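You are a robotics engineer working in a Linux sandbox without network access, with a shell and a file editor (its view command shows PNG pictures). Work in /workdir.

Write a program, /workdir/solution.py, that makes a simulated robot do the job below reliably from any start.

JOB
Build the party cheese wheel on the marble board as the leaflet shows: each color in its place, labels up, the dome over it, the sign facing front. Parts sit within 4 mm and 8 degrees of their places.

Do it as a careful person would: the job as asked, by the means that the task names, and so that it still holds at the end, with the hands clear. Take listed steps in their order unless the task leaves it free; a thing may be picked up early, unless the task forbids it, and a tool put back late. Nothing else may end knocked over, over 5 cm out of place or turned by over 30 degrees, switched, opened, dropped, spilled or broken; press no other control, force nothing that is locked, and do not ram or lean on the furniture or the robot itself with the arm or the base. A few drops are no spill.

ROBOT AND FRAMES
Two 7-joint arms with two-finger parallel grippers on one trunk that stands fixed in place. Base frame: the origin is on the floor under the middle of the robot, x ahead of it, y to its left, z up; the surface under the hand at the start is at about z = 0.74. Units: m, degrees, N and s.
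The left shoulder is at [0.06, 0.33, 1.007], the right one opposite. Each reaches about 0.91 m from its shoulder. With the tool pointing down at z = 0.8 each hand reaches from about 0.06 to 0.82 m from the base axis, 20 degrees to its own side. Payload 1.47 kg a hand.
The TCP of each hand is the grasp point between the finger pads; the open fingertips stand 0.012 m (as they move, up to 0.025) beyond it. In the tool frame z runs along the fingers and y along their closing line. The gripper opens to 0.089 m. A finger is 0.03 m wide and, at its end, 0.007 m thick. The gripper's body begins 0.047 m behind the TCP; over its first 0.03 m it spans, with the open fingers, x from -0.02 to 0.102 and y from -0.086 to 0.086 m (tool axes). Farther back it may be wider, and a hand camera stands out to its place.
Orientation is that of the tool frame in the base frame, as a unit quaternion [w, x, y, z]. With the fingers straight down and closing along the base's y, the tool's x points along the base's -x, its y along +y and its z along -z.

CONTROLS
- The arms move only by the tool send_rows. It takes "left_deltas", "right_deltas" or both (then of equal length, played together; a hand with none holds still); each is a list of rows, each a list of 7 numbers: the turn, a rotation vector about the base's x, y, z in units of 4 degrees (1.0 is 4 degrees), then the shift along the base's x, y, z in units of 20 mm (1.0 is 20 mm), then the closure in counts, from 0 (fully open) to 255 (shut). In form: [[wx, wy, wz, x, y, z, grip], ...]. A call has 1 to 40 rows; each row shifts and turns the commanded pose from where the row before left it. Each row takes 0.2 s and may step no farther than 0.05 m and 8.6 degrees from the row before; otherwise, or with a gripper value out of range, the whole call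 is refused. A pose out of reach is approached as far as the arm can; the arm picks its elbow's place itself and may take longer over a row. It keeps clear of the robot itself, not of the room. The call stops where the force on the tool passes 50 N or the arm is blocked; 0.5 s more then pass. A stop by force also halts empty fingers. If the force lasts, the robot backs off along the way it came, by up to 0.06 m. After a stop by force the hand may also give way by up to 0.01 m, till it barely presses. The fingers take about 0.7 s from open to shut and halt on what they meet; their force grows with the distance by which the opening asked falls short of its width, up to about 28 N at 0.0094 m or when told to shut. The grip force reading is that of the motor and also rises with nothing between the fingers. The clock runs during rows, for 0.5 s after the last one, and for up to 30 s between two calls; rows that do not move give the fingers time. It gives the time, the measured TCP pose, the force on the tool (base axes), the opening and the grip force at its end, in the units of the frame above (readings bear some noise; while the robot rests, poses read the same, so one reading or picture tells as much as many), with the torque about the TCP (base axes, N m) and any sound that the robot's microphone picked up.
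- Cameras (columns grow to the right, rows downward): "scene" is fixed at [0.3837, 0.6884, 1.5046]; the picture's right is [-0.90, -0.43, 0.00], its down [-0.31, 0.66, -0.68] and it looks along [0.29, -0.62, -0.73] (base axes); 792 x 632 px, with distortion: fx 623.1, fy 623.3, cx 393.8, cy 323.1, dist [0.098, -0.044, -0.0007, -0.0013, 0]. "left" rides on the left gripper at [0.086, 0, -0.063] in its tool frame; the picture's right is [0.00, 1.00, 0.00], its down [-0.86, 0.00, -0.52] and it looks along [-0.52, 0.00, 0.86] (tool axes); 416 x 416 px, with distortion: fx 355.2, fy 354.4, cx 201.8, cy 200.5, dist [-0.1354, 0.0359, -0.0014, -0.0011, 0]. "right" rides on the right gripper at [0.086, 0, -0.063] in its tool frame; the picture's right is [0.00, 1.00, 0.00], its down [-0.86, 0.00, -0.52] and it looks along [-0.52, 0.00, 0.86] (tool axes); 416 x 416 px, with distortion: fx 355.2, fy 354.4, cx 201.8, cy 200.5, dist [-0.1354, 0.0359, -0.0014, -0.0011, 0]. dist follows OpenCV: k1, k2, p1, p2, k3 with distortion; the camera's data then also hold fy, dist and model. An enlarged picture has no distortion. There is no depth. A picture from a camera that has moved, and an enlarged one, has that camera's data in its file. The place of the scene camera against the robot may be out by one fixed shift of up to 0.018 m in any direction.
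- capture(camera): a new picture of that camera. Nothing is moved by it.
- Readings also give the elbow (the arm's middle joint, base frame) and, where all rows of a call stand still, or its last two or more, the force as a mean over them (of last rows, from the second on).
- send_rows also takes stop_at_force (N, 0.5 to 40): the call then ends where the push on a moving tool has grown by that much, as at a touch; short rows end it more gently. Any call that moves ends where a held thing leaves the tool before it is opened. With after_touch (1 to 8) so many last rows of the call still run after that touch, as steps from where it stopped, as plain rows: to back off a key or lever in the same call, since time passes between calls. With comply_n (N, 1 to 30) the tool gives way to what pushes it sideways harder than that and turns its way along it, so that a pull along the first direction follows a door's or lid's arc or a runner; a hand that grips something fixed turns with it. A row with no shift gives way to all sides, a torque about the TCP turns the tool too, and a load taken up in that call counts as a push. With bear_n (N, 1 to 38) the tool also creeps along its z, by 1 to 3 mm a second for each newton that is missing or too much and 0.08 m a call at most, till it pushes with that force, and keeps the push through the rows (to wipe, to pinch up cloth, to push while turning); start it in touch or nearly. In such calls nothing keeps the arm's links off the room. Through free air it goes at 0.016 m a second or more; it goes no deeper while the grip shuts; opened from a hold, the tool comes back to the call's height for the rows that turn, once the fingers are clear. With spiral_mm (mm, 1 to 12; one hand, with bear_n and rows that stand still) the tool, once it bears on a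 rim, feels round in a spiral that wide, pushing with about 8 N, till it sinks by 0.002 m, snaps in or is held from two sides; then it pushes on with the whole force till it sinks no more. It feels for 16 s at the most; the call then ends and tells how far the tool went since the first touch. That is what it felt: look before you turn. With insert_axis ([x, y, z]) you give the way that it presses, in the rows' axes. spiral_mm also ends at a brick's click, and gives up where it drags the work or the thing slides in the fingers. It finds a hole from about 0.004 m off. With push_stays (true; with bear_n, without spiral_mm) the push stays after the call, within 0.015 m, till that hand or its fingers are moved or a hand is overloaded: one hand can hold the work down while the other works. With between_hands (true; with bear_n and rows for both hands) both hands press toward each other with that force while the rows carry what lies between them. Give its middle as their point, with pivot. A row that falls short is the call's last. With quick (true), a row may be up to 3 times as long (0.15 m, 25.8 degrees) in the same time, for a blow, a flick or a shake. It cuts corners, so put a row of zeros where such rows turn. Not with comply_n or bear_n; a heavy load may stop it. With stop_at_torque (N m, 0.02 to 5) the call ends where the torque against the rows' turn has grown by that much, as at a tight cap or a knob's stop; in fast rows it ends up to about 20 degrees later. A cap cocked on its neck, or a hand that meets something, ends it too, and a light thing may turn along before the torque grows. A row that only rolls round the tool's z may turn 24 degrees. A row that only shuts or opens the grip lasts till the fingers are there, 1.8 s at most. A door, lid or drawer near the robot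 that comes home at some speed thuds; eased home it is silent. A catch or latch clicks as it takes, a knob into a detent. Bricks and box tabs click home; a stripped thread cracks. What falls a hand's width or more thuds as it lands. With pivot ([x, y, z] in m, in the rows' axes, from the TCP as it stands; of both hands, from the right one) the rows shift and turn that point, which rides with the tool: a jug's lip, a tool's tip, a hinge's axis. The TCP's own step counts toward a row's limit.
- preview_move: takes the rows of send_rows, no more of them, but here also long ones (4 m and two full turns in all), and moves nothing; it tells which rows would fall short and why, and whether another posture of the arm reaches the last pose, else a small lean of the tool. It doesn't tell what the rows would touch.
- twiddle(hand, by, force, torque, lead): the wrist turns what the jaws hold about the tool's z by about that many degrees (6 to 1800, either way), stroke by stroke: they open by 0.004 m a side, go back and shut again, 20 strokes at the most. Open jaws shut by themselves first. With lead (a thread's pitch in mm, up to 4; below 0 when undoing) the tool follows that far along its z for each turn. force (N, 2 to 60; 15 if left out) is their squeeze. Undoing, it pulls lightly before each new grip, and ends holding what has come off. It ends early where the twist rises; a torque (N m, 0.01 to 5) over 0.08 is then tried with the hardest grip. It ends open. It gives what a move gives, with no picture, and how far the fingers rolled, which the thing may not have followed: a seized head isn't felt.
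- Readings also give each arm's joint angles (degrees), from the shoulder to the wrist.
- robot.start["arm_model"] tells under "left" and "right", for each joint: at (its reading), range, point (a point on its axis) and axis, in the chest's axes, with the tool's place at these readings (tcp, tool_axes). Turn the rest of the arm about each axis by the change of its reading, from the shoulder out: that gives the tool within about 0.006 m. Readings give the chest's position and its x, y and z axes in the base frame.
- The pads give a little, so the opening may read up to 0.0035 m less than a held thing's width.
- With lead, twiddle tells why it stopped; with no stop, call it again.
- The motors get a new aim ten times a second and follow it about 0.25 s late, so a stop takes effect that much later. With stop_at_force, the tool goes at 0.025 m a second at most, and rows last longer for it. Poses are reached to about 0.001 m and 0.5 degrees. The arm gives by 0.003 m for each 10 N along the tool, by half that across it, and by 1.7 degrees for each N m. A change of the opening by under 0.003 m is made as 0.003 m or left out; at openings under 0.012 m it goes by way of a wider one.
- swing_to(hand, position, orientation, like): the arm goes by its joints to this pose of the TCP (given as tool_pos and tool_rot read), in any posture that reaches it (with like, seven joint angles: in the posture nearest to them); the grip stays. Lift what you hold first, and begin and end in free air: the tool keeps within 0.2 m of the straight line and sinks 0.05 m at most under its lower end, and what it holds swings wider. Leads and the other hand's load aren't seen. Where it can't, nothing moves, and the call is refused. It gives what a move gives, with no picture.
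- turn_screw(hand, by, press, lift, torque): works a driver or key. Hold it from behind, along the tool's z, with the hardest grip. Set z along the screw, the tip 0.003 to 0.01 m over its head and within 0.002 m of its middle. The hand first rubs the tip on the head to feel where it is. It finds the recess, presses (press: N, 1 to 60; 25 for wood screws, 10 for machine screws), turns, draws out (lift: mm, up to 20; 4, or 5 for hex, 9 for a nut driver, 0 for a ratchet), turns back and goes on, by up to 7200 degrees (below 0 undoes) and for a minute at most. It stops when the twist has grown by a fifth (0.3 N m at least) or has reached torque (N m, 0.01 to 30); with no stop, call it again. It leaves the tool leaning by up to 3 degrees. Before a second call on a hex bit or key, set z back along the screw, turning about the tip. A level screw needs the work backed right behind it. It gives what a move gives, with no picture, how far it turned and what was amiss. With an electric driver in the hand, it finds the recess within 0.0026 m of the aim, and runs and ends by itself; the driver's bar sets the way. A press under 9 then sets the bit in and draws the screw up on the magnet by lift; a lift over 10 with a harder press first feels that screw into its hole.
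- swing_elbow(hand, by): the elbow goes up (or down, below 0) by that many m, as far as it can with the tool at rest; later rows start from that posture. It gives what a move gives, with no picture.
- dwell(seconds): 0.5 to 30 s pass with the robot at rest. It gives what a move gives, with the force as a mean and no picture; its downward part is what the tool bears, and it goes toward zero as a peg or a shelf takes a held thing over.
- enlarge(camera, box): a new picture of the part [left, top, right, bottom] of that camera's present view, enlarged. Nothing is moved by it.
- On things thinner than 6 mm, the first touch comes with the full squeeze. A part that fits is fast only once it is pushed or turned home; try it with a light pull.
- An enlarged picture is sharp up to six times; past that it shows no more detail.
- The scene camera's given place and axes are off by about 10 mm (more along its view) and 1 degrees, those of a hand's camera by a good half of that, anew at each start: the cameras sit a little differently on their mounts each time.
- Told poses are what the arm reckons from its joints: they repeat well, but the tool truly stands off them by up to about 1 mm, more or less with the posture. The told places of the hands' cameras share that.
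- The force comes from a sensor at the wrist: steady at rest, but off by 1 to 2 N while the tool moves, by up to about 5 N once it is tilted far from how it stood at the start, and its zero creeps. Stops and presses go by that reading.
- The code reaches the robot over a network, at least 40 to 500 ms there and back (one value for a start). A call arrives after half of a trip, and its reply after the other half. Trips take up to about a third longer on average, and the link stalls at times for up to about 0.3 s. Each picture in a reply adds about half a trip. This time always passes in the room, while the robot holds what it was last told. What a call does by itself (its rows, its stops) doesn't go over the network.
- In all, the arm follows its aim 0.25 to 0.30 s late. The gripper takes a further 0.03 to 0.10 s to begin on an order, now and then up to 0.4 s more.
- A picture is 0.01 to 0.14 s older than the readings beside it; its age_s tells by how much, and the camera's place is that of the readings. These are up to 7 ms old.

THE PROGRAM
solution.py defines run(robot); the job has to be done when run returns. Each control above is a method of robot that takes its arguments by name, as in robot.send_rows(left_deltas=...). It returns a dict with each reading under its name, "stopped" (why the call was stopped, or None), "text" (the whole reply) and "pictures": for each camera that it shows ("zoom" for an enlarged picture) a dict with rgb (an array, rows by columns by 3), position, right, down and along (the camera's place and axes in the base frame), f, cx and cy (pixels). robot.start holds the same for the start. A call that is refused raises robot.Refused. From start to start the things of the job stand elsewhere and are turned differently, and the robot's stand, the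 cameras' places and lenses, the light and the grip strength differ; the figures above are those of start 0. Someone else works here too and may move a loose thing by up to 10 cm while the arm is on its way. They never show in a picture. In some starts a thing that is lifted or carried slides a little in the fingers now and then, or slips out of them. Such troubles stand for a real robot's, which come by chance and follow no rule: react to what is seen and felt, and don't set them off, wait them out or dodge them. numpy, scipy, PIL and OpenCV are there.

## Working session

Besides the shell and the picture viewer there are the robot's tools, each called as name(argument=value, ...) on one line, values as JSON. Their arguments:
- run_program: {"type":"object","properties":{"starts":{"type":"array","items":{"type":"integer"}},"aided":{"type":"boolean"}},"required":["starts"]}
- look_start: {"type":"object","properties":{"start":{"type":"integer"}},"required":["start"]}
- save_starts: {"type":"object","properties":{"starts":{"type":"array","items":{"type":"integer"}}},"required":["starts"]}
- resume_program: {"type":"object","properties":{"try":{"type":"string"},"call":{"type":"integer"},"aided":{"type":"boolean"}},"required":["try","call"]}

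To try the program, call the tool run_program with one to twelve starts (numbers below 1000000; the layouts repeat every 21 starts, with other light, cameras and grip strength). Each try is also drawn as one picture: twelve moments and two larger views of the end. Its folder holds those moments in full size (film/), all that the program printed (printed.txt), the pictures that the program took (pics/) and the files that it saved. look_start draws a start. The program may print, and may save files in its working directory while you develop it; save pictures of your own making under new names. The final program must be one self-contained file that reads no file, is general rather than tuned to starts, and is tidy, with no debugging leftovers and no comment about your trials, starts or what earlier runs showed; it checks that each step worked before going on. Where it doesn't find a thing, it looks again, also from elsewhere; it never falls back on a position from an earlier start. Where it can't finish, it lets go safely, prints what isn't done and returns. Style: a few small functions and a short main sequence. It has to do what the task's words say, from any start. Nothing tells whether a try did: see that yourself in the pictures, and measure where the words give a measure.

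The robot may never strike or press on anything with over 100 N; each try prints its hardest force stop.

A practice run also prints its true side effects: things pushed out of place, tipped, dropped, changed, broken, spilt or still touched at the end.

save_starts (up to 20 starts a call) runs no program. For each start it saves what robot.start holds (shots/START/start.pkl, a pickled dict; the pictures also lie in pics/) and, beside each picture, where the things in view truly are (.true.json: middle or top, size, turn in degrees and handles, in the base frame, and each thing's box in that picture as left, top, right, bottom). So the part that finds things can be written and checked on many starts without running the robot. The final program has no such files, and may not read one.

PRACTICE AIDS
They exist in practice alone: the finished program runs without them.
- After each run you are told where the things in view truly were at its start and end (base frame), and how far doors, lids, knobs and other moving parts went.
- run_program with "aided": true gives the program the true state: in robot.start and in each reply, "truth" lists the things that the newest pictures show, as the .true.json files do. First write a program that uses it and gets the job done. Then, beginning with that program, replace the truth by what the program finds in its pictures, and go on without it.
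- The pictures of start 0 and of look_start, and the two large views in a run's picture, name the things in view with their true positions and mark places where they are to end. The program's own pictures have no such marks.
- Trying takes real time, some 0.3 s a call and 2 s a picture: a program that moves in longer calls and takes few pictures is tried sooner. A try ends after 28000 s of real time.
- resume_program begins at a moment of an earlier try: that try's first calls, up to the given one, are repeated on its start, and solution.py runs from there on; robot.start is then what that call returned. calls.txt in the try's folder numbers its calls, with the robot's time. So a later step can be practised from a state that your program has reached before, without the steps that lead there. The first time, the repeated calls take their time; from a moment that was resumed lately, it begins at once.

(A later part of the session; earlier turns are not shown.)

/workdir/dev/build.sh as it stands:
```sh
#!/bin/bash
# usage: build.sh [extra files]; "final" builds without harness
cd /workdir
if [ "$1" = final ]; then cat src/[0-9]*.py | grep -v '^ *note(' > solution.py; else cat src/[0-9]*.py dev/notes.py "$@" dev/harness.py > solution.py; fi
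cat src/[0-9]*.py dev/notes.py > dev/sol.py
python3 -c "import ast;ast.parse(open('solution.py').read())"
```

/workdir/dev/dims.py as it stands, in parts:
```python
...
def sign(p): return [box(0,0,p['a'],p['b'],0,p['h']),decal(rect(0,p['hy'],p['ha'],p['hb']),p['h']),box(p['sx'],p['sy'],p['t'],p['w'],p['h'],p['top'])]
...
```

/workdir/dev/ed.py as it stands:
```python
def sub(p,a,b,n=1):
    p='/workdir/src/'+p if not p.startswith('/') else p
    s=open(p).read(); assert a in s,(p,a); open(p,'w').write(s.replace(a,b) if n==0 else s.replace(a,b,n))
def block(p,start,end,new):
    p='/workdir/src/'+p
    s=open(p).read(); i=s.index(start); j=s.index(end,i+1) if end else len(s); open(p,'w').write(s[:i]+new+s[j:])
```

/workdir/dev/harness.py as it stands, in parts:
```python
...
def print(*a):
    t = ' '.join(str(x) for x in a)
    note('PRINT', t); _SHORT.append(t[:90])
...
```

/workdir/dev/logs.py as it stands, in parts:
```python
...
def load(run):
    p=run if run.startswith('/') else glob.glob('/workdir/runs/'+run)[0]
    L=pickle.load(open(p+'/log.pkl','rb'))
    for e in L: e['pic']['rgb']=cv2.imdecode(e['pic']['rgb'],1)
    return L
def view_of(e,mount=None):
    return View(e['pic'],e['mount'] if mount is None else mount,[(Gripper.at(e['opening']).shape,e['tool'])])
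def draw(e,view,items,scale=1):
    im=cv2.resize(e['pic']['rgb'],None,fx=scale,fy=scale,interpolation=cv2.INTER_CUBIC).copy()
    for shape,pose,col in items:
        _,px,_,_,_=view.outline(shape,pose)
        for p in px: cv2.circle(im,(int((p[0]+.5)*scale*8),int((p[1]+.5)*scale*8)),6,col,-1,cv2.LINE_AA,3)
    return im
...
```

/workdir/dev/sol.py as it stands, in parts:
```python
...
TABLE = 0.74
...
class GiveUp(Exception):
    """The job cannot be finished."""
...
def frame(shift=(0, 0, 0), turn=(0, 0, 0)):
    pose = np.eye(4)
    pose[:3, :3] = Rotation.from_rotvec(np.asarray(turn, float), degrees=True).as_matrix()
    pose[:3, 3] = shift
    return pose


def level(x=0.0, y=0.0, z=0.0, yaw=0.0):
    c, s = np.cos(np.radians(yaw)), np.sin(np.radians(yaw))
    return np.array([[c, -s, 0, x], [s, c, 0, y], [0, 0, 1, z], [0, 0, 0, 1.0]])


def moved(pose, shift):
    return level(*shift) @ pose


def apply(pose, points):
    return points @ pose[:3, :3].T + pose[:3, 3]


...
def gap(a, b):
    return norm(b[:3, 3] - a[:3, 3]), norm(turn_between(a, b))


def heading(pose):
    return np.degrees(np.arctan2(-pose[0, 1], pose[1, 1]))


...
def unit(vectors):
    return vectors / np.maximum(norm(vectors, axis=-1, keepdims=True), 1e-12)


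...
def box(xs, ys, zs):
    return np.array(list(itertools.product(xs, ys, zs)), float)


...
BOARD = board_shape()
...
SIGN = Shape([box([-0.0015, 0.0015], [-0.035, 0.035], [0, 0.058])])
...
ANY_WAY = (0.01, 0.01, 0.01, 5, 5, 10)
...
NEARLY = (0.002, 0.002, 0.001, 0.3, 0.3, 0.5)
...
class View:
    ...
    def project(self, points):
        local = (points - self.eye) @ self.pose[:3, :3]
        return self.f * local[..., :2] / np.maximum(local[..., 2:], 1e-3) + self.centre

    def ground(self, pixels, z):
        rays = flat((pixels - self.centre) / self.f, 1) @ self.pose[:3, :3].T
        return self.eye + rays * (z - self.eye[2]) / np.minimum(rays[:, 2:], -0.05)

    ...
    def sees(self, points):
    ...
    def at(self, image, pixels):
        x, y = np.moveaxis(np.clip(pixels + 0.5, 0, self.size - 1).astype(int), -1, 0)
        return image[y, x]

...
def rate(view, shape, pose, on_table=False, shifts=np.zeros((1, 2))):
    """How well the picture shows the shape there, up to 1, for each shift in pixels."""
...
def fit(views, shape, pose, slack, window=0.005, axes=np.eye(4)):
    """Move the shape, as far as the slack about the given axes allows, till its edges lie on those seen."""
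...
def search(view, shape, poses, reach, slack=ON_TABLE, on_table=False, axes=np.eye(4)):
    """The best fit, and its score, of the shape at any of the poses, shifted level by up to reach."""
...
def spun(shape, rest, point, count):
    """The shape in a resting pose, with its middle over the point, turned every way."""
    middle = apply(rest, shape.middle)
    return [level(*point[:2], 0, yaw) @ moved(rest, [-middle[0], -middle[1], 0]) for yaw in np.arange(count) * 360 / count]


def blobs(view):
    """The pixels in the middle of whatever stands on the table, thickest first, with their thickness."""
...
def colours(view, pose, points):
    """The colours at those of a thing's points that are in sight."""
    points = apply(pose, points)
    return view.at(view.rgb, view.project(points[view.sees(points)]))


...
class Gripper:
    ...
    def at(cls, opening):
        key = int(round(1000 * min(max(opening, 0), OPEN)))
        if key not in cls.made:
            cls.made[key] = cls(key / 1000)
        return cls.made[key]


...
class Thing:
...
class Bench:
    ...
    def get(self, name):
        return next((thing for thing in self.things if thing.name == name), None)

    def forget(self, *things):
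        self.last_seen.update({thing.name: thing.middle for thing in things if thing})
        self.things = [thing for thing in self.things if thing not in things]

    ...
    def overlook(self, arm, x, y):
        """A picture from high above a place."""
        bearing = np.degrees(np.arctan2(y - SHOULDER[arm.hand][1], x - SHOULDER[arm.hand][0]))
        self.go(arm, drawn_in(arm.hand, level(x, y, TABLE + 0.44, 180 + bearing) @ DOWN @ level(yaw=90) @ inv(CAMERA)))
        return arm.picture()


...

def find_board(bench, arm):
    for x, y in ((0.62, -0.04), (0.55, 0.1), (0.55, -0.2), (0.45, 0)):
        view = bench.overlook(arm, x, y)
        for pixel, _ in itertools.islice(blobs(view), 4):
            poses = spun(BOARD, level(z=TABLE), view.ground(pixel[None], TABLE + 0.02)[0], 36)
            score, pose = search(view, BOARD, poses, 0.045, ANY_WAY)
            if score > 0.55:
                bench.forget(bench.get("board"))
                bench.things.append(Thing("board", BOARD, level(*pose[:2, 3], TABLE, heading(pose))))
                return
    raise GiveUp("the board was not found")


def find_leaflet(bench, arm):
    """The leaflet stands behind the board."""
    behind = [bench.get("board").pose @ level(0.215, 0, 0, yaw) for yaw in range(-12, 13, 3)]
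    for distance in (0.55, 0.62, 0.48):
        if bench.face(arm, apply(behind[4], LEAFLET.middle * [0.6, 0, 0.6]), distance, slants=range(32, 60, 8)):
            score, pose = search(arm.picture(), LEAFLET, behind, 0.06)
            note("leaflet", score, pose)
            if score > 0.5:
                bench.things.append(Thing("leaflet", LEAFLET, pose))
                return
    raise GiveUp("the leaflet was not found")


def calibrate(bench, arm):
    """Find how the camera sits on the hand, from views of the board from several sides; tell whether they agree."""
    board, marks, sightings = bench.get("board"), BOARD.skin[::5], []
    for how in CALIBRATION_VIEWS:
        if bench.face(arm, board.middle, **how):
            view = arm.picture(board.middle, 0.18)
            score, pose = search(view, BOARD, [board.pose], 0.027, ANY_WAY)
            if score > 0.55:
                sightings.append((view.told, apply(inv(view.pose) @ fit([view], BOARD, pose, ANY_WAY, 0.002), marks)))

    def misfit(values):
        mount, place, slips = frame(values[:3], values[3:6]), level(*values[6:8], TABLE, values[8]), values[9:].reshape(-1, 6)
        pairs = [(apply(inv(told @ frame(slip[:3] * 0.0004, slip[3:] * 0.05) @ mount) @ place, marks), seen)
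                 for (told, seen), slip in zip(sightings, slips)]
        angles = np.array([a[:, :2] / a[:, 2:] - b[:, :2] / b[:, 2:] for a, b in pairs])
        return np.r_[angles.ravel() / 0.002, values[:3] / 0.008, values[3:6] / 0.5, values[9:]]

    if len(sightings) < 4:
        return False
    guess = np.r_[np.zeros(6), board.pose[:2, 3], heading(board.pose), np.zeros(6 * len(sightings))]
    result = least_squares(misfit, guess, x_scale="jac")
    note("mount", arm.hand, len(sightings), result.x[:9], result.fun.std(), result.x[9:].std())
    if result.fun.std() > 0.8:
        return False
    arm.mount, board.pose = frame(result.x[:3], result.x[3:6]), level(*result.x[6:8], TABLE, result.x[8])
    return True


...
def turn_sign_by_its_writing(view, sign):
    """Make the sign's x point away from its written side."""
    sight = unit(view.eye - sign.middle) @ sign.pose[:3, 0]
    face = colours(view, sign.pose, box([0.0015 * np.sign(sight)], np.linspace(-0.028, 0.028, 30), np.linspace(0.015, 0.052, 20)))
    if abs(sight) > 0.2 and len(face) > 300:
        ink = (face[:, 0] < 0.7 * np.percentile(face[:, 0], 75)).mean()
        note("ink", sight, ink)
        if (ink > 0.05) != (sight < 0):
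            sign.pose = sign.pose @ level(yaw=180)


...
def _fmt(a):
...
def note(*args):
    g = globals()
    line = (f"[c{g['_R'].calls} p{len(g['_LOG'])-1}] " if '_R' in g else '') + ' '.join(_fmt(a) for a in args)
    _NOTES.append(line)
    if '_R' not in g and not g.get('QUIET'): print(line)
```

run_program(starts=[0,1], aided=true)

```text
start 0: the program ran to its end; ended at 719 s after 480 calls; force stops 0; side effects: none; picture: runs/014_start0/film.png
truly, at the start (base frame, m): edam cheese piece middle [0.631, -0.155, 0.762], turned 6.0 degrees; brie cheese piece middle [0.638, 0.313, 0.762], turned 101.0 degrees; sage cheese piece middle [0.467, -0.08, 0.762], turned 45.0 degrees; cheddar cheese piece middle [0.552, 0.412, 0.762], turned -73.0 degrees; pepper cheese piece middle [0.491, 0.214, 0.762], turned 127.0 degrees; swiss cheese piece middle [0.515, -0.24, 0.762], turned -141.0 degrees; wine cheese piece middle [0.663, -0.283, 0.762], turned -113.0 degrees; smoked cheese piece middle [0.715, 0.159, 0.762], turned 162.0 degrees; fig jam jar middle [0.597, -0.366, 0.772], turned -75.0 degrees; cheese dome middle [0.8, 0.36, 0.794], turned -89.0 degrees; sign post middle [0.657, -0.347, 0.798], turned -152.0 degrees; wheel price sign middle [0.78, -0.335, 0.779], turned -94.0 degrees; marble board middle [0.668, 0.005, 0.763], turned -90.0 degrees
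truly, at the end (base frame, m): edam cheese piece middle [0.596, 0.005, 0.782], turned -90.0 degrees; brie cheese piece middle [0.612, -0.034, 0.782], turned -45.0 degrees; sage cheese piece middle [0.651, -0.049, 0.782], turned 0.0 degrees; cheddar cheese piece middle [0.689, -0.033, 0.782], turned 45.0 degrees; pepper cheese piece middle [0.704, 0.005, 0.782], turned 90.0 degrees; swiss cheese piece middle [0.689, 0.044, 0.782], turned 135.0 degrees; wine cheese piece middle [0.65, 0.059, 0.782], turned -180.0 degrees; smoked cheese piece middle [0.612, 0.043, 0.782], turned -135.0 degrees; fig jam jar middle [0.65, 0.006, 0.792], turned -92.0 degrees; cheese dome middle [0.651, 0.005, 0.814], turned -77.0 degrees; sign post middle [0.772, 0.005, 0.822], turned -90.0 degrees; wheel price sign middle [0.78, -0.335, 0.779], turned -94.0 degrees
sign: no grip takes it there | sign: no grip takes it there | sign: no grip takes it there | sign: no grip takes it there | sign: no grip takes it there | sign: no grip takes it there | Stopped: the sign could not be placed. | Not in place: sign

start 1: the program ran to its end; ended at 73 s after 46 calls; force stops 0; side effects: none; picture: runs/014_start1/film.png
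truly, at the start (base frame, m): edam cheese piece middle [0.38, -0.15, 0.762], turned -114.0 degrees; brie cheese piece middle [0.75, 0.17, 0.762], turned -76.0 degrees; sage cheese piece middle [0.579, -0.21, 0.762], turned 9.0 degrees; cheddar cheese piece middle [0.395, 0.142, 0.762], turned -127.0 degrees; pepper cheese piece middle [0.551, 0.217, 0.762], turned 63.0 degrees; swiss cheese piece middle [0.577, -0.309, 0.762], turned 48.0 degrees; wine cheese piece middle [0.483, -0.017, 0.762], turned 146.0 degrees; smoked cheese piece middle [0.64, 0.281, 0.762], turned 124.0 degrees; fig jam jar middle [0.744, -0.4, 0.772], turned -19.0 degrees; cheese dome middle [0.819, 0.358, 0.794], turned 13.0 degrees; sign post middle [0.747, -0.309, 0.798], turned -71.0 degrees; wheel price sign middle [0.837, -0.332, 0.779], turned -114.0 degrees; marble board middle [0.668, 0.005, 0.763], turned -90.0 degrees
truly, at the end (base frame, m): brie cheese piece middle [0.75, 0.17, 0.762], turned -76.0 degrees; cheddar cheese piece middle [0.395, 0.142, 0.762], turned -127.0 degrees; pepper cheese piece middle [0.551, 0.217, 0.762], turned 63.0 degrees; swiss cheese piece middle [0.577, -0.309, 0.762], turned 48.0 degrees; wine cheese piece middle [0.483, -0.017, 0.762], turned 146.0 degrees; smoked cheese piece middle [0.64, 0.281, 0.762], turned 124.0 degrees; fig jam jar middle [0.744, -0.4, 0.772], turned -19.0 degrees; cheese dome middle [0.819, 0.358, 0.794], turned 13.0 degrees; sign post middle [0.747, -0.309, 0.798], turned -71.0 degrees; wheel price sign middle [0.837, -0.332, 0.779], turned -114.0 degrees
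Stopped: the right camera could not be calibrated. | Not in place: swiss, pepper, cheddar, sage, brie, edam, smoked, wine, jar, dome, post, sig
```

```bash
cd /workdir && cut -c1-200 runs/014_start0/notes.txt | grep -v jarband | tail -75; echo; cut -c1-250 runs/014_start1/notes.txt
```

```text
[c278 p61] locate smoked 0.9714 <715.4 158.8 740.0 yaw 71.3 tilt 0.1>
[c281 p62] locate smoked 0.9559 <715.3 158.8 739.9 yaw 71.5 tilt 0.1>
[c285 p62] gripped smoked 0.0516 0.052
[c290 p63] in hand smoked 0.8327 [-1.5496, 0.4516, 0.3435] [0.264, -0.1447, 0.3651]
[c290 p63] base board 0.9473 <650.5 4.4 740.0 yaw -0.2 tilt 0.0>
[c296 p63] lowered smoked -0.6081 0 [0.0, -0.6, 0.8]
[c299 p64] locate smoked 0.8981 <612.3 42.1 759.9 yaw 135.0 tilt 1.0>
[c299 p64] plan wine right 2 11.85 628 0.052 <663.7 -282.3 788.2 yaw -113.5 lean 0/0> <460.0 0.0 740.0 yaw -120.0 tilt 0.0>
[c308 p65] locate wine 0.9535 <663.5 -283.1 739.8 yaw 156.4 tilt 0.1>
[c311 p66] locate wine 0.9161 <663.3 -283.1 740.0 yaw 156.4 tilt 0.1>
[c315 p66] gripped wine 0.0516 0.052
[c321 p67] in hand wine 0.9092 [0.2147, 0.9217, 1.1596] [-0.2286, 0.2628, 0.0363]
[c329 p67] lowered wine -0.5533 0 [-0.2, -0.4, 0.3]
[c332 p68] locate wine 0.9706 <460.8 0.9 739.9 yaw -120.4 tilt 0.1>
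[c332 p68] plan wine right 1 7.428 456 0.052 <465.5 -1.8 796.0 yaw -30.4 lean 45/0> <650.7 58.4 760.0 yaw 89.8 tilt 0.0>
[c336 p69] locate wine 0.944 <460.2 1.4 739.8 yaw -120.5 tilt 0.0>
[c339 p70] locate wine 0.9433 <460.1 1.2 739.6 yaw -120.5 tilt 0.2>
[c343 p70] gripped wine 0.0516 0.052
[c352 p71] in hand wine 0.8618 [0.4315, -0.0661, 0.8838] [-0.5038, 0.0916, 0.3384]
[c352 p71] base board 0.9553 <650.1 5.7 739.9 yaw -0.1 tilt 0.0>
[c357 p71] lowered wine 2.088 0.002 [0.6, -0.4, -0.2]
[c358 p71]    truth wine che [0.65, 0.059, 0.785] -179 -> [0.65, 0.059, 0.782] -180 tilt 0
[c360 p72] locate wine 0.8983 <649.8 58.4 759.2 yaw 90.1 tilt 1.1>
[c365 p73] locate jar 0.8603 <598.0 -366.1 740.1 yaw 5.9 tilt 0.1>
[c370 p74] locate jar 0.8692 <597.6 -365.4 740.2 yaw -1.1 tilt 0.1>
[c373 p75] locate jar 0.9085 <597.2 -365.1 740.4 yaw -4.7 tilt 0.1>
[c373 p75] jar label <597.2 -365.1 740.4 yaw -164.0 tilt 0.0>
[c373 p75] plan jar right 1 4.8 260 0.044 <592.7 -365.2 815.8 yaw -179.0 lean 15/0> <650.1 5.7 760.0 yaw 179.9 tilt 0.0>
[c378 p76] locate jar 0.8682 <597.2 -365.9 740.6 yaw -159.4 tilt 0.1>
[c381 p77] locate jar 0.8867 <597.2 -365.8 740.6 yaw -161.1 tilt 0.2>
[c383 p77] gripped jar 0.0432 0.044
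[c390 p78] in hand jar 0.8114 [0.2797, -0.1955, 0.4209] [-0.1542, 0.7256, 0.4116]
[c390 p78] base board 0.905 <650.3 5.6 740.0 yaw -0.2 tilt 0.0>
[c396 p78] lowered jar 0.8715 0 [0.1, 0.0, 0.8]
[c399 p79] locate jar 0.8458 <650.3 6.3 760.2 yaw 166.9 tilt 0.0>
[c406 p80] base board 0.9122 <650.3 4.5 740.1 yaw -0.2 tilt 0.0>
[c407 p81] locate swiss 0.8043 <688.9 42.7 759.7 yaw 45.2 tilt 0.9>
[c408 p82] locate pepper 0.8093 <705.1 4.9 758.9 yaw -0.1 tilt 1.4>
[c409 p83] locate cheddar 0.9081 <688.9 -33.7 759.9 yaw -45.6 tilt 0.7>
[c410 p84] locate sage 0.7719 <650.2 -50.2 759.3 yaw -90.5 tilt 0.3>
[c411 p85] locate brie 0.7474 <612.0 -34.4 759.5 yaw -135.3 tilt 0.3>
[c412 p86] locate edam 0.7917 <595.4 3.5 760.9 yaw 179.6 tilt 2.0>
[c413 p87] locate smoked 0.9165 <612.0 41.9 759.8 yaw 134.9 tilt 1.0>
[c414 p88] locate wine 0.8058 <649.9 57.1 759.2 yaw 90.2 tilt 1.2>
[c415 p89] locate jar 0.8579 <649.4 5.2 760.3 yaw -157.0 tilt 0.1>
[c415 p89] plan dome left 1 4.482 2 0.03 <792.2 363.6 852.8 yaw 152.3 lean 30/-0> <650.3 4.5 760.0 yaw 14.8 tilt 0.0>
[c420 p90] locate dome 0.92 <800.1 359.4 740.7 yaw 3.3 tilt 0.1>
[c423 p91] locate dome 0.943 <799.9 359.5 740.4 yaw 1.8 tilt 0.1>
[c427 p91] gripped dome 0.0296 0.03
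[c434 p92] in hand dome 0.8635 [0.5258, -0.132, 0.2465] [0.0083, 0.1315, 0.1367]
[c434 p92] base board 0.7942 <650.3 4.8 739.9 yaw -0.2 tilt 0.0>
[c438 p92] lowered dome 0.1871 0 [0.2, -0.2, -1.0]
[c441 p93] locate dome 0.9025 <651.4 4.2 760.3 yaw 13.8 tilt 0.1>
[c441 p93] plan post right 1 5.243 2 0.032 <654.3 -336.9 860.3 yaw 110.0 lean 30/0> <772.3 4.3 764.0 yaw 179.8 tilt 0.0>
[c449 p94] locate post 0.8752 <657.9 -346.0 740.0 yaw 117.8 tilt 0.1>
[c452 p95] locate post 0.9203 <657.6 -345.8 739.9 yaw 118.1 tilt 0.2>
[c456 p95] gripped post 0.032 0.032
[c462 p96] in hand post 0.887 [0.5628, -0.1452, 0.3773] [-0.057, 0.061, 0.1556]
[c462 p96] base board 0.8712 <650.8 5.9 740.1 yaw -0.2 tilt 0.0>
[c469 p96] lowered post -0.4729 0 [0.4, -0.4, 1.2]
[c472 p97] locate post 0.6433 <772.1 5.6 763.9 yaw -180.0 tilt 0.1>
[c472 p97] plan sign right 1 5.314 4 0.07 <775.9 -334.8 795.5 yaw 176.0 lean 30/-0> <772.2 5.4 867.9 yaw 0.0 tilt 0.1>
[c477 p98] locate sign 0.8575 <781.2 -334.9 749.8 yaw -4.6 tilt 0.3>
[c477 p98] ink 0.2717 0.08333
[c477 p98] PRINT sign: it looks different from near by
[c477 p98] PRINT sign: no grip takes it there
[c477 p98] PRINT sign: no grip takes it there
[c477 p98] PRINT sign: no grip takes it there
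[c477 p98] PRINT sign: no grip takes it there
[c477 p98] PRINT sign: no grip takes it there
[c477 p98] PRINT sign: no grip takes it there
[c477 p98] PRINT sign: no grip takes it there
[c477 p98] PRINT Stopped: the sign could not be placed.
[c480 p98] PRINT Not in place: sign
[c480 p98] calls 480 pictures 99 cpu 48

[c23 p5] mount right 5 [0.0013, 0.0158, 0.0078, 2.0403, 0.0096, -1.6884, 0.6484, 0.0052, 1.4913] 1.563 5.721
[c43 p11] mount right 5 [0.0026, 0.0097, 0.0082, 1.0029, -0.2008, 0.0042, 0.6498, 0.0055, 0.1169] 1.709 5.185
[c43 p11] PRINT Stopped: the right camera could not be calibrated.
[c46 p11] PRINT Not in place: swiss, pepper, cheddar, sage, brie, edam, smoked, wine, jar, dome, post, sign
[c46 p11] calls 46 pictures 12 cpu 3
```

View /workdir/runs/014_start0/film.png

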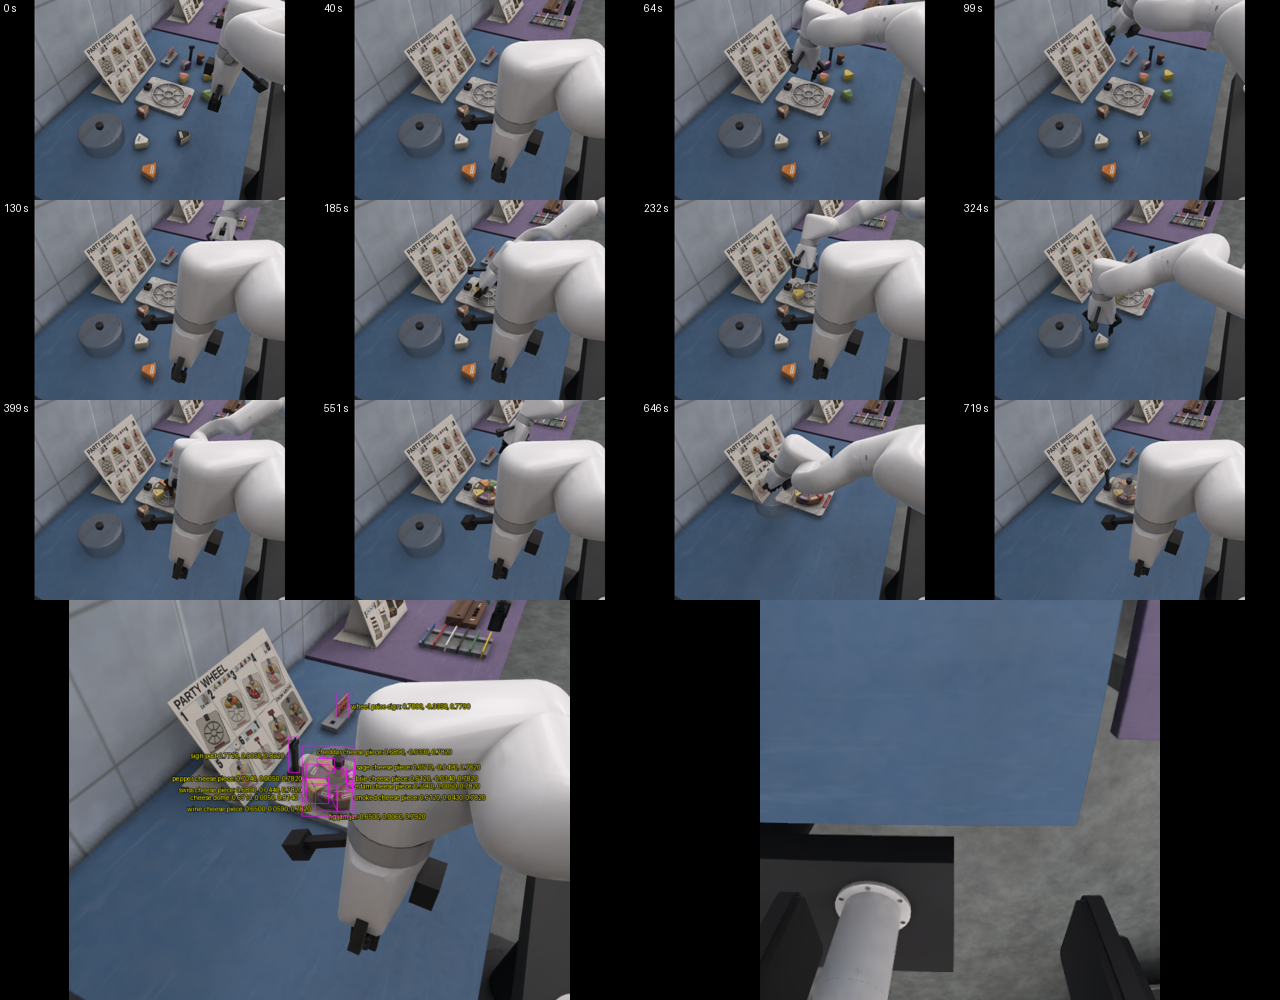

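```bash
cd /workdir/dev && grep -n "ink\|sign" ../runs/014_start0/notes.txt | head; cat mont.py; cat > t_tmp.py <<'E'
from logs import *
L=load('014_start0'); ims=[]
for i,e in enumerate(L):
    if e['target'] is not None and norm(e['target'][:2]-[.78,-.335])<.06: ims.append(e['pic']['rgb']); print(i,e['caller'])
ims+=[L[96]['pic']['rgb'],L[97]['pic']['rgb']]
cv2.imwrite('m1.png',np.hstack([cv2.resize(i,(416,416)) for i in ims])[:,:,::-1])
L=load('014_start1'); ims=[]
for e in L[:6]:
    v=view_of(e); b=[t for t in e['things'] if t[0]=='board']
    if b:
        sc,p=search(v,BOARD,[b[0][2]],.027,ANY_WAY); print(sc,sol._fmt(p) if 0 else p[:3,3],heading(p),p[2,:3]); it=[(BOARD,p,(255,0,0))]
    else: it=[]
    ims.append(cv2.resize(draw(e,v,it),(500,500)))
cv2.imwrite('m2.png',np.vstack([np.hstack(ims[:3]),np.hstack(ims[3:])])[:,:,::-1])
E
python3 t_tmp.py
```

```text
23:[c81 p28] sign in block 0.9062
148:[c472 p97] plan sign right 1 5.314 4 0.07 <775.9 -334.8 795.5 yaw 176.0 lean 30/-0> <772.2 5.4 867.9 yaw 0.0 tilt 0.1>
149:[c477 p98] locate sign 0.8575 <781.2 -334.9 749.8 yaw -4.6 tilt 0.3>
150:[c477 p98] ink 0.2717 0.08333
151:[c477 p98] PRINT sign: it looks different from near by
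152:[c477 p98] PRINT sign: no grip takes it there
153:[c477 p98] PRINT sign: no grip takes it there
154:[c477 p98] PRINT sign: no grip takes it there
155:[c477 p98] PRINT sign: no grip takes it there
156:[c477 p98] PRINT sign: no grip takes it there
import sys, numpy as np
from PIL import Image, ImageDraw
def mont(files, out, cols, scale=1.0, labels=None):
    ims=[Image.open(f).convert('RGB') if isinstance(f,str) else Image.fromarray(f) for f in files]
    ims=[im.resize((int(im.width*scale),int(im.height*scale)),Image.LANCZOS) for im in ims]
    w=max(i.width for i in ims);h=max(i.height for i in ims)
    rows=(len(ims)+cols-1)//cols
    M=Image.new('RGB',(w*cols,h*rows))
    for k,im in enumerate(ims):
        d=ImageDraw.Draw(im); d.text((3,3),str(labels[k]) if labels else (files[k][-30:] if isinstance(files[k],str) else str(k)),fill=(255,255,0))
        M.paste(im,((k%cols)*w,(k//cols)*h))
    M.save(out)
if __name__=='__main__':
    mont(sys.argv[4:],sys.argv[1],int(sys.argv[2]),float(sys.argv[3]))
23 scan<survey<run
28 scan<survey<run
98 locate<pick<move_on
0.6442468713128447 [ 0.64881782 -0.00183759  0.73902366] -0.6912356529595062 [-0.03834733  0.03123233  0.99877626]
0.7897478841650686 [0.65053925 0.00157178 0.74852849] 0.12170110164012124 [-0.05187071 -0.05231646  0.99728252]
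0.7378656646623537 [0.65033871 0.00701402 0.7459581 ] 0.3392156616935881 [-0.04483107 -0.05219137  0.99763031]
0.9619826673372681 [0.64513251 0.00671786 0.75120862] 0.22465187238542808 [-0.00673051 -0.00511391  0.99996427]
0.7644970526516788 [0.64234559 0.00951425 0.74151852] -0.4306517207486159 [ 0.04000058 -0.02158441  0.9989665 ]
```

View /workdir/dev/m1.png

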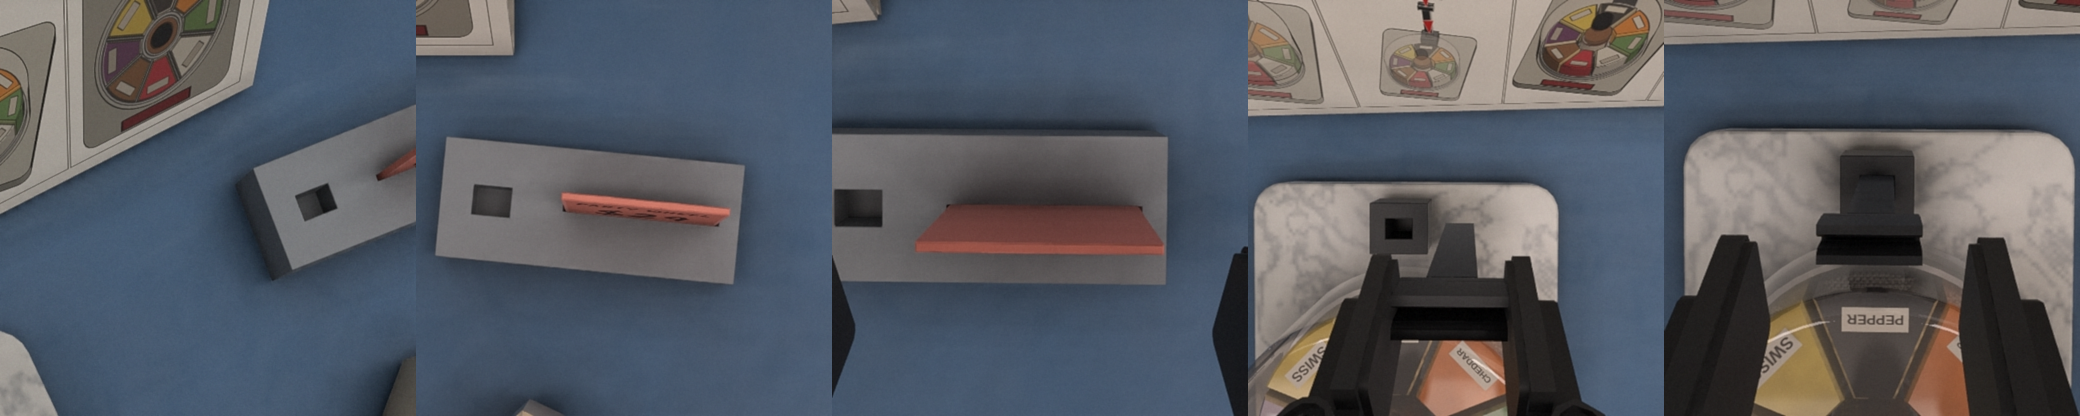

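View /workdir/dev/m2.png

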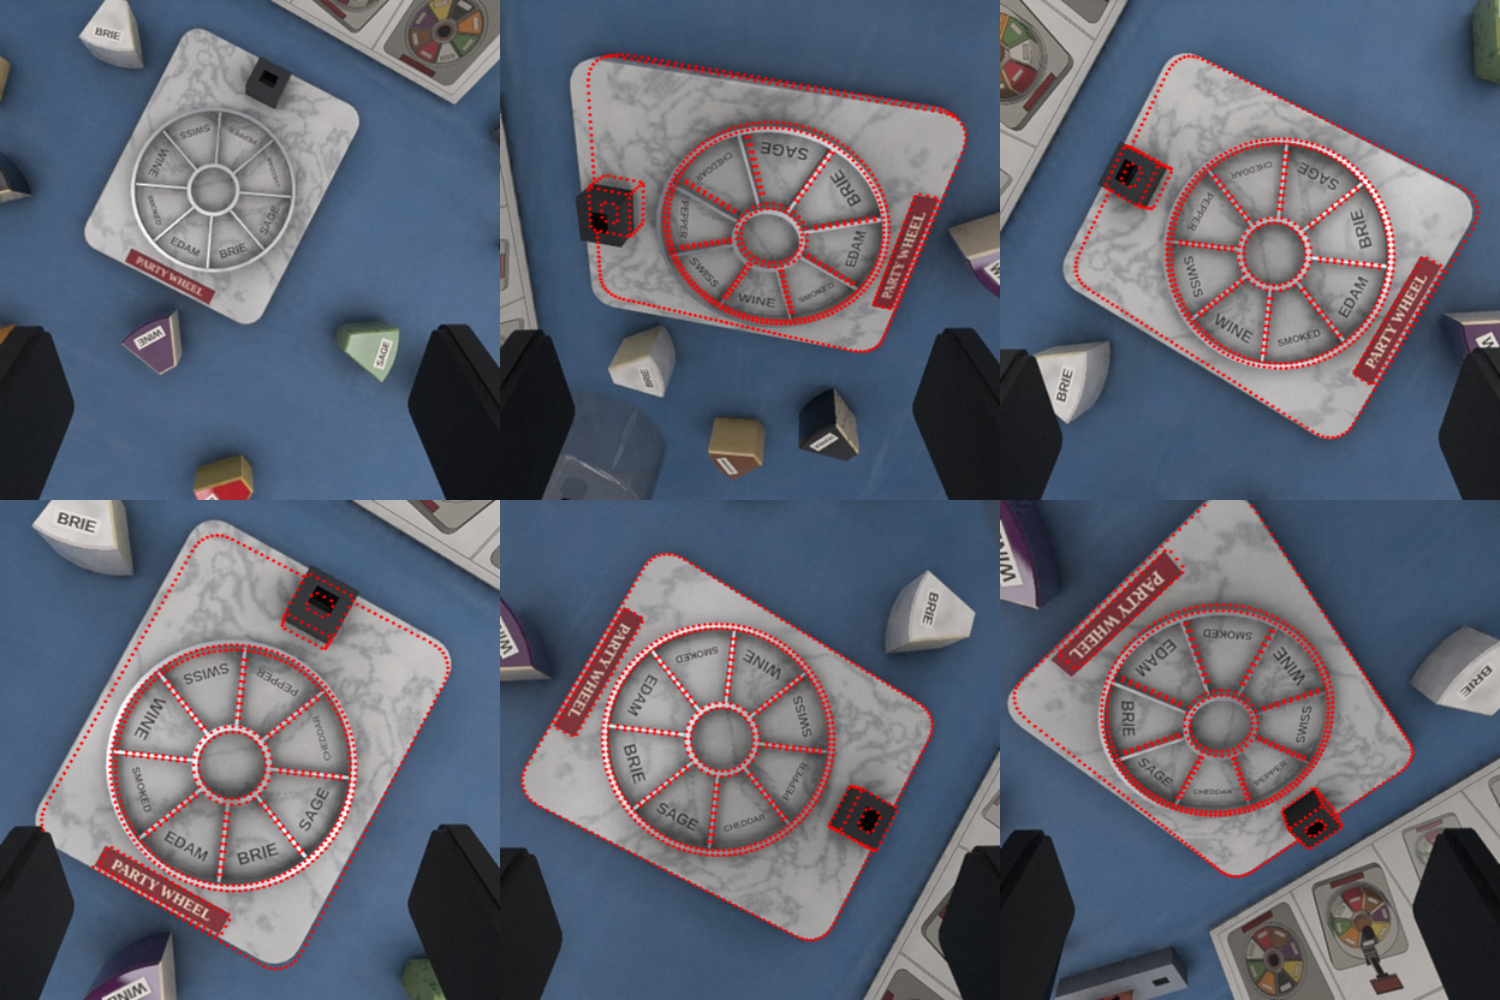

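```bash
cd /workdir/dev && python3 - <<'E'
from ed import *
block('5_survey.py','def find_board(','def find_leaflet','''def sight_board(view, poses, reach):
    """The board's score and pose in the picture of a camera that may be well off its told place."""
    sight = unit(view.eye - poses[0][:3, 3])
    _, pose = search(view, BOARD, [moved(pose, depth * sight) for depth in (0, -0.012, 0.012) for pose in poses], reach, ANY_WAY)
    fits = [fit([view], BOARD, fit([view], BOARD, moved(pose, depth * sight), ANY_WAY, window), ANY_WAY, 0.002)
            for depth, window in ((0, 0.004), (0, 0.012), (-0.01, 0.012), (0.01, 0.012))]
    return max(((rate(view, BOARD, pose)[0], pose) for pose in fits), key=lambda found: found[0])


def find_board(bench, arm):
    for x, y in ((0.62, -0.04), (0.55, 0.1), (0.55, -0.2), (0.45, 0)):
        view = bench.overlook(arm, x, y)
        for pixel, _ in itertools.islice(blobs(view), 4):
            score, pose = sight_board(view, spun(BOARD, level(z=TABLE), view.ground(pixel[None], TABLE + 0.02)[0], 36), 0.045)
            if score > 0.65:
                bench.forget(bench.get("board"))
                bench.things.append(Thing("board", BOARD, level(*pose[:2, 3], TABLE, heading(pose))))
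                return
    raise GiveUp("the board was not found")


''')
sub('5_survey.py','''            score, pose = search(view, BOARD, [board.pose], 0.027, ANY_WAY)
            if score > 0.55:
                sightings.append((view.told, apply(inv(view.pose) @ fit([view], BOARD, pose, ANY_WAY, 0.002), marks)))
''','''            score, pose = sight_board(view, [board.pose @ level(yaw=yaw) for yaw in (0, -2, 2)], 0.036)
            note("sighting", score, pose)
            if score > 0.75:
                sightings.append((view.told, apply(inv(view.pose) @ pose, marks)))
''')
block('5_survey.py','    face = colours(view, sign.pose','        note("ink"','''    face = apply(sign.pose, box([0.0015 * np.sign(sight)], np.linspace(-0.028, 0.028, 40), np.linspace(0.02, 0.052, 20)))
    if abs(sight) > 0.2 and view.sees(face).mean() > 0.95:
        red = view.at(view.rgb, view.project(face))[:, 0].reshape(40, 20)
        ink = (red < 0.75 * np.percentile(red, 85, axis=0)).mean()
''')
E
./build.sh; cat > t_cal2.py <<'E'
from logs import *
import sol,sys,time
sol.QUIET=True
rng=np.random.default_rng(int(sys.argv[2]))
for run in sys.argv[1].split():
    L=load(run)
    for e in L:
        if e['caller'].startswith('calibrate'):
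            b=[t for t in e['things'] if t[0]=='board'][0][2]; out=[]; t=time.time()
            for k in range(6):
                m=np.eye(4) if k==0 else frame(rng.normal(0,.006,3),rng.normal(0,.6,3))
                v=view_of(e,m); bb=b@level(*rng.normal(0,.005,2),0,rng.normal(0,.7))
                sc,p=sight_board(v,[bb@level(yaw=y) for y in (0,-2,2)],.036); q=inv(v.pose)@p
                if k==0: q0=q
                out.append(f'{sc:.2f}/{gap(q,q0)[0]*1000:.1f}')
            print(run,e['hand'],*out,round((time.time()-t)/6,2),flush=True)
E
python3 t_cal2.py "014_start1" 1 > /tmp/a & python3 t_cal2.py "014_start0" 2 >/tmp/b; wait; cat /tmp/a /tmp/b; cat > t_tmp.py <<'E'
from logs import *
L=load('014_start0')
for i in (28,98):
    e=L[i]; v=view_of(e); t=Thing('sign',SIGN,level(.7812,-.3349,.7498,-4.6)); t.pose=search(v,SIGN,[t.pose],.004,NEARLY)[1]; turn_sign_by_its_writing(v,t); print(heading(t.pose))
E
python3 t_tmp.py
```

```text
014_start1 right 0.92/0.0 0.92/0.0 0.92/0.0 0.92/0.0 0.92/0.0 0.92/0.0 0.41
014_start1 right 0.97/0.0 0.97/0.0 0.97/0.0 0.97/0.0 0.97/0.0 0.97/0.0 0.39
014_start1 right 0.97/0.0 0.96/0.0 0.97/0.0 0.96/0.0 0.97/0.0 0.96/0.0 0.36
014_start1 right 0.96/0.0 0.96/0.0 0.96/0.0 0.96/0.0 0.96/0.0 0.97/0.0 0.35
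014_start1 right 0.91/0.0 0.91/0.0 0.91/0.0 0.91/0.0 0.91/0.0 0.91/0.0 0.32
014_start1 right 0.91/0.0 0.91/0.0 0.91/0.0 0.91/0.0 0.91/0.0 0.91/0.0 0.36
014_start1 right 0.97/0.0 0.97/0.0 0.97/0.0 0.97/0.0 0.97/0.0 0.97/0.0 0.39
014_start1 right 0.97/0.0 0.97/0.0 0.97/0.0 0.97/0.0 0.97/0.0 0.97/0.0 0.4
014_start1 right 0.96/0.0 0.96/0.0 0.96/0.0 0.96/0.0 0.96/0.0 0.96/0.0 0.38
014_start1 right 0.91/0.0 0.91/0.0 0.91/0.0 0.91/0.0 0.91/0.0 0.91/0.0 0.41
014_start0 right 0.90/0.0 0.89/0.0 0.90/0.0 0.90/0.0 0.90/0.0 0.90/0.0 0.42
014_start0 right 0.96/0.0 0.96/0.0 0.96/0.0 0.96/0.0 0.96/0.0 0.96/0.0 0.38
014_start0 right 0.97/0.0 0.97/0.0 0.97/0.0 0.97/0.0 0.97/0.0 0.97/0.0 0.35
014_start0 right 0.97/0.0 0.97/0.0 0.97/0.0 0.97/0.0 0.97/0.0 0.97/0.0 0.37
014_start0 right 0.91/0.0 0.91/0.0 0.91/0.0 0.91/0.0 0.91/0.0 0.91/0.0 0.38
014_start0 left 0.88/0.0 0.88/0.0 0.88/0.0 0.88/0.0 0.88/0.0 0.88/0.0 0.39
014_start0 left 0.97/0.0 0.97/0.0 0.97/0.0 0.97/0.0 0.97/0.0 0.97/0.0 0.39
014_start0 left 0.97/0.0 0.97/0.0 0.97/0.0 0.97/0.0 0.97/0.0 0.97/0.0 0.38
014_start0 left 0.97/0.0 0.97/0.0 0.97/0.0 0.97/0.0 0.97/0.0 0.97/0.0 0.35
014_start0 left 0.96/0.0 0.96/0.0 0.96/0.0 0.96/0.0 0.96/0.0 0.96/0.0 0.39
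-4.090245036947223
ink 0.2668 0
-4.455600493291421
```

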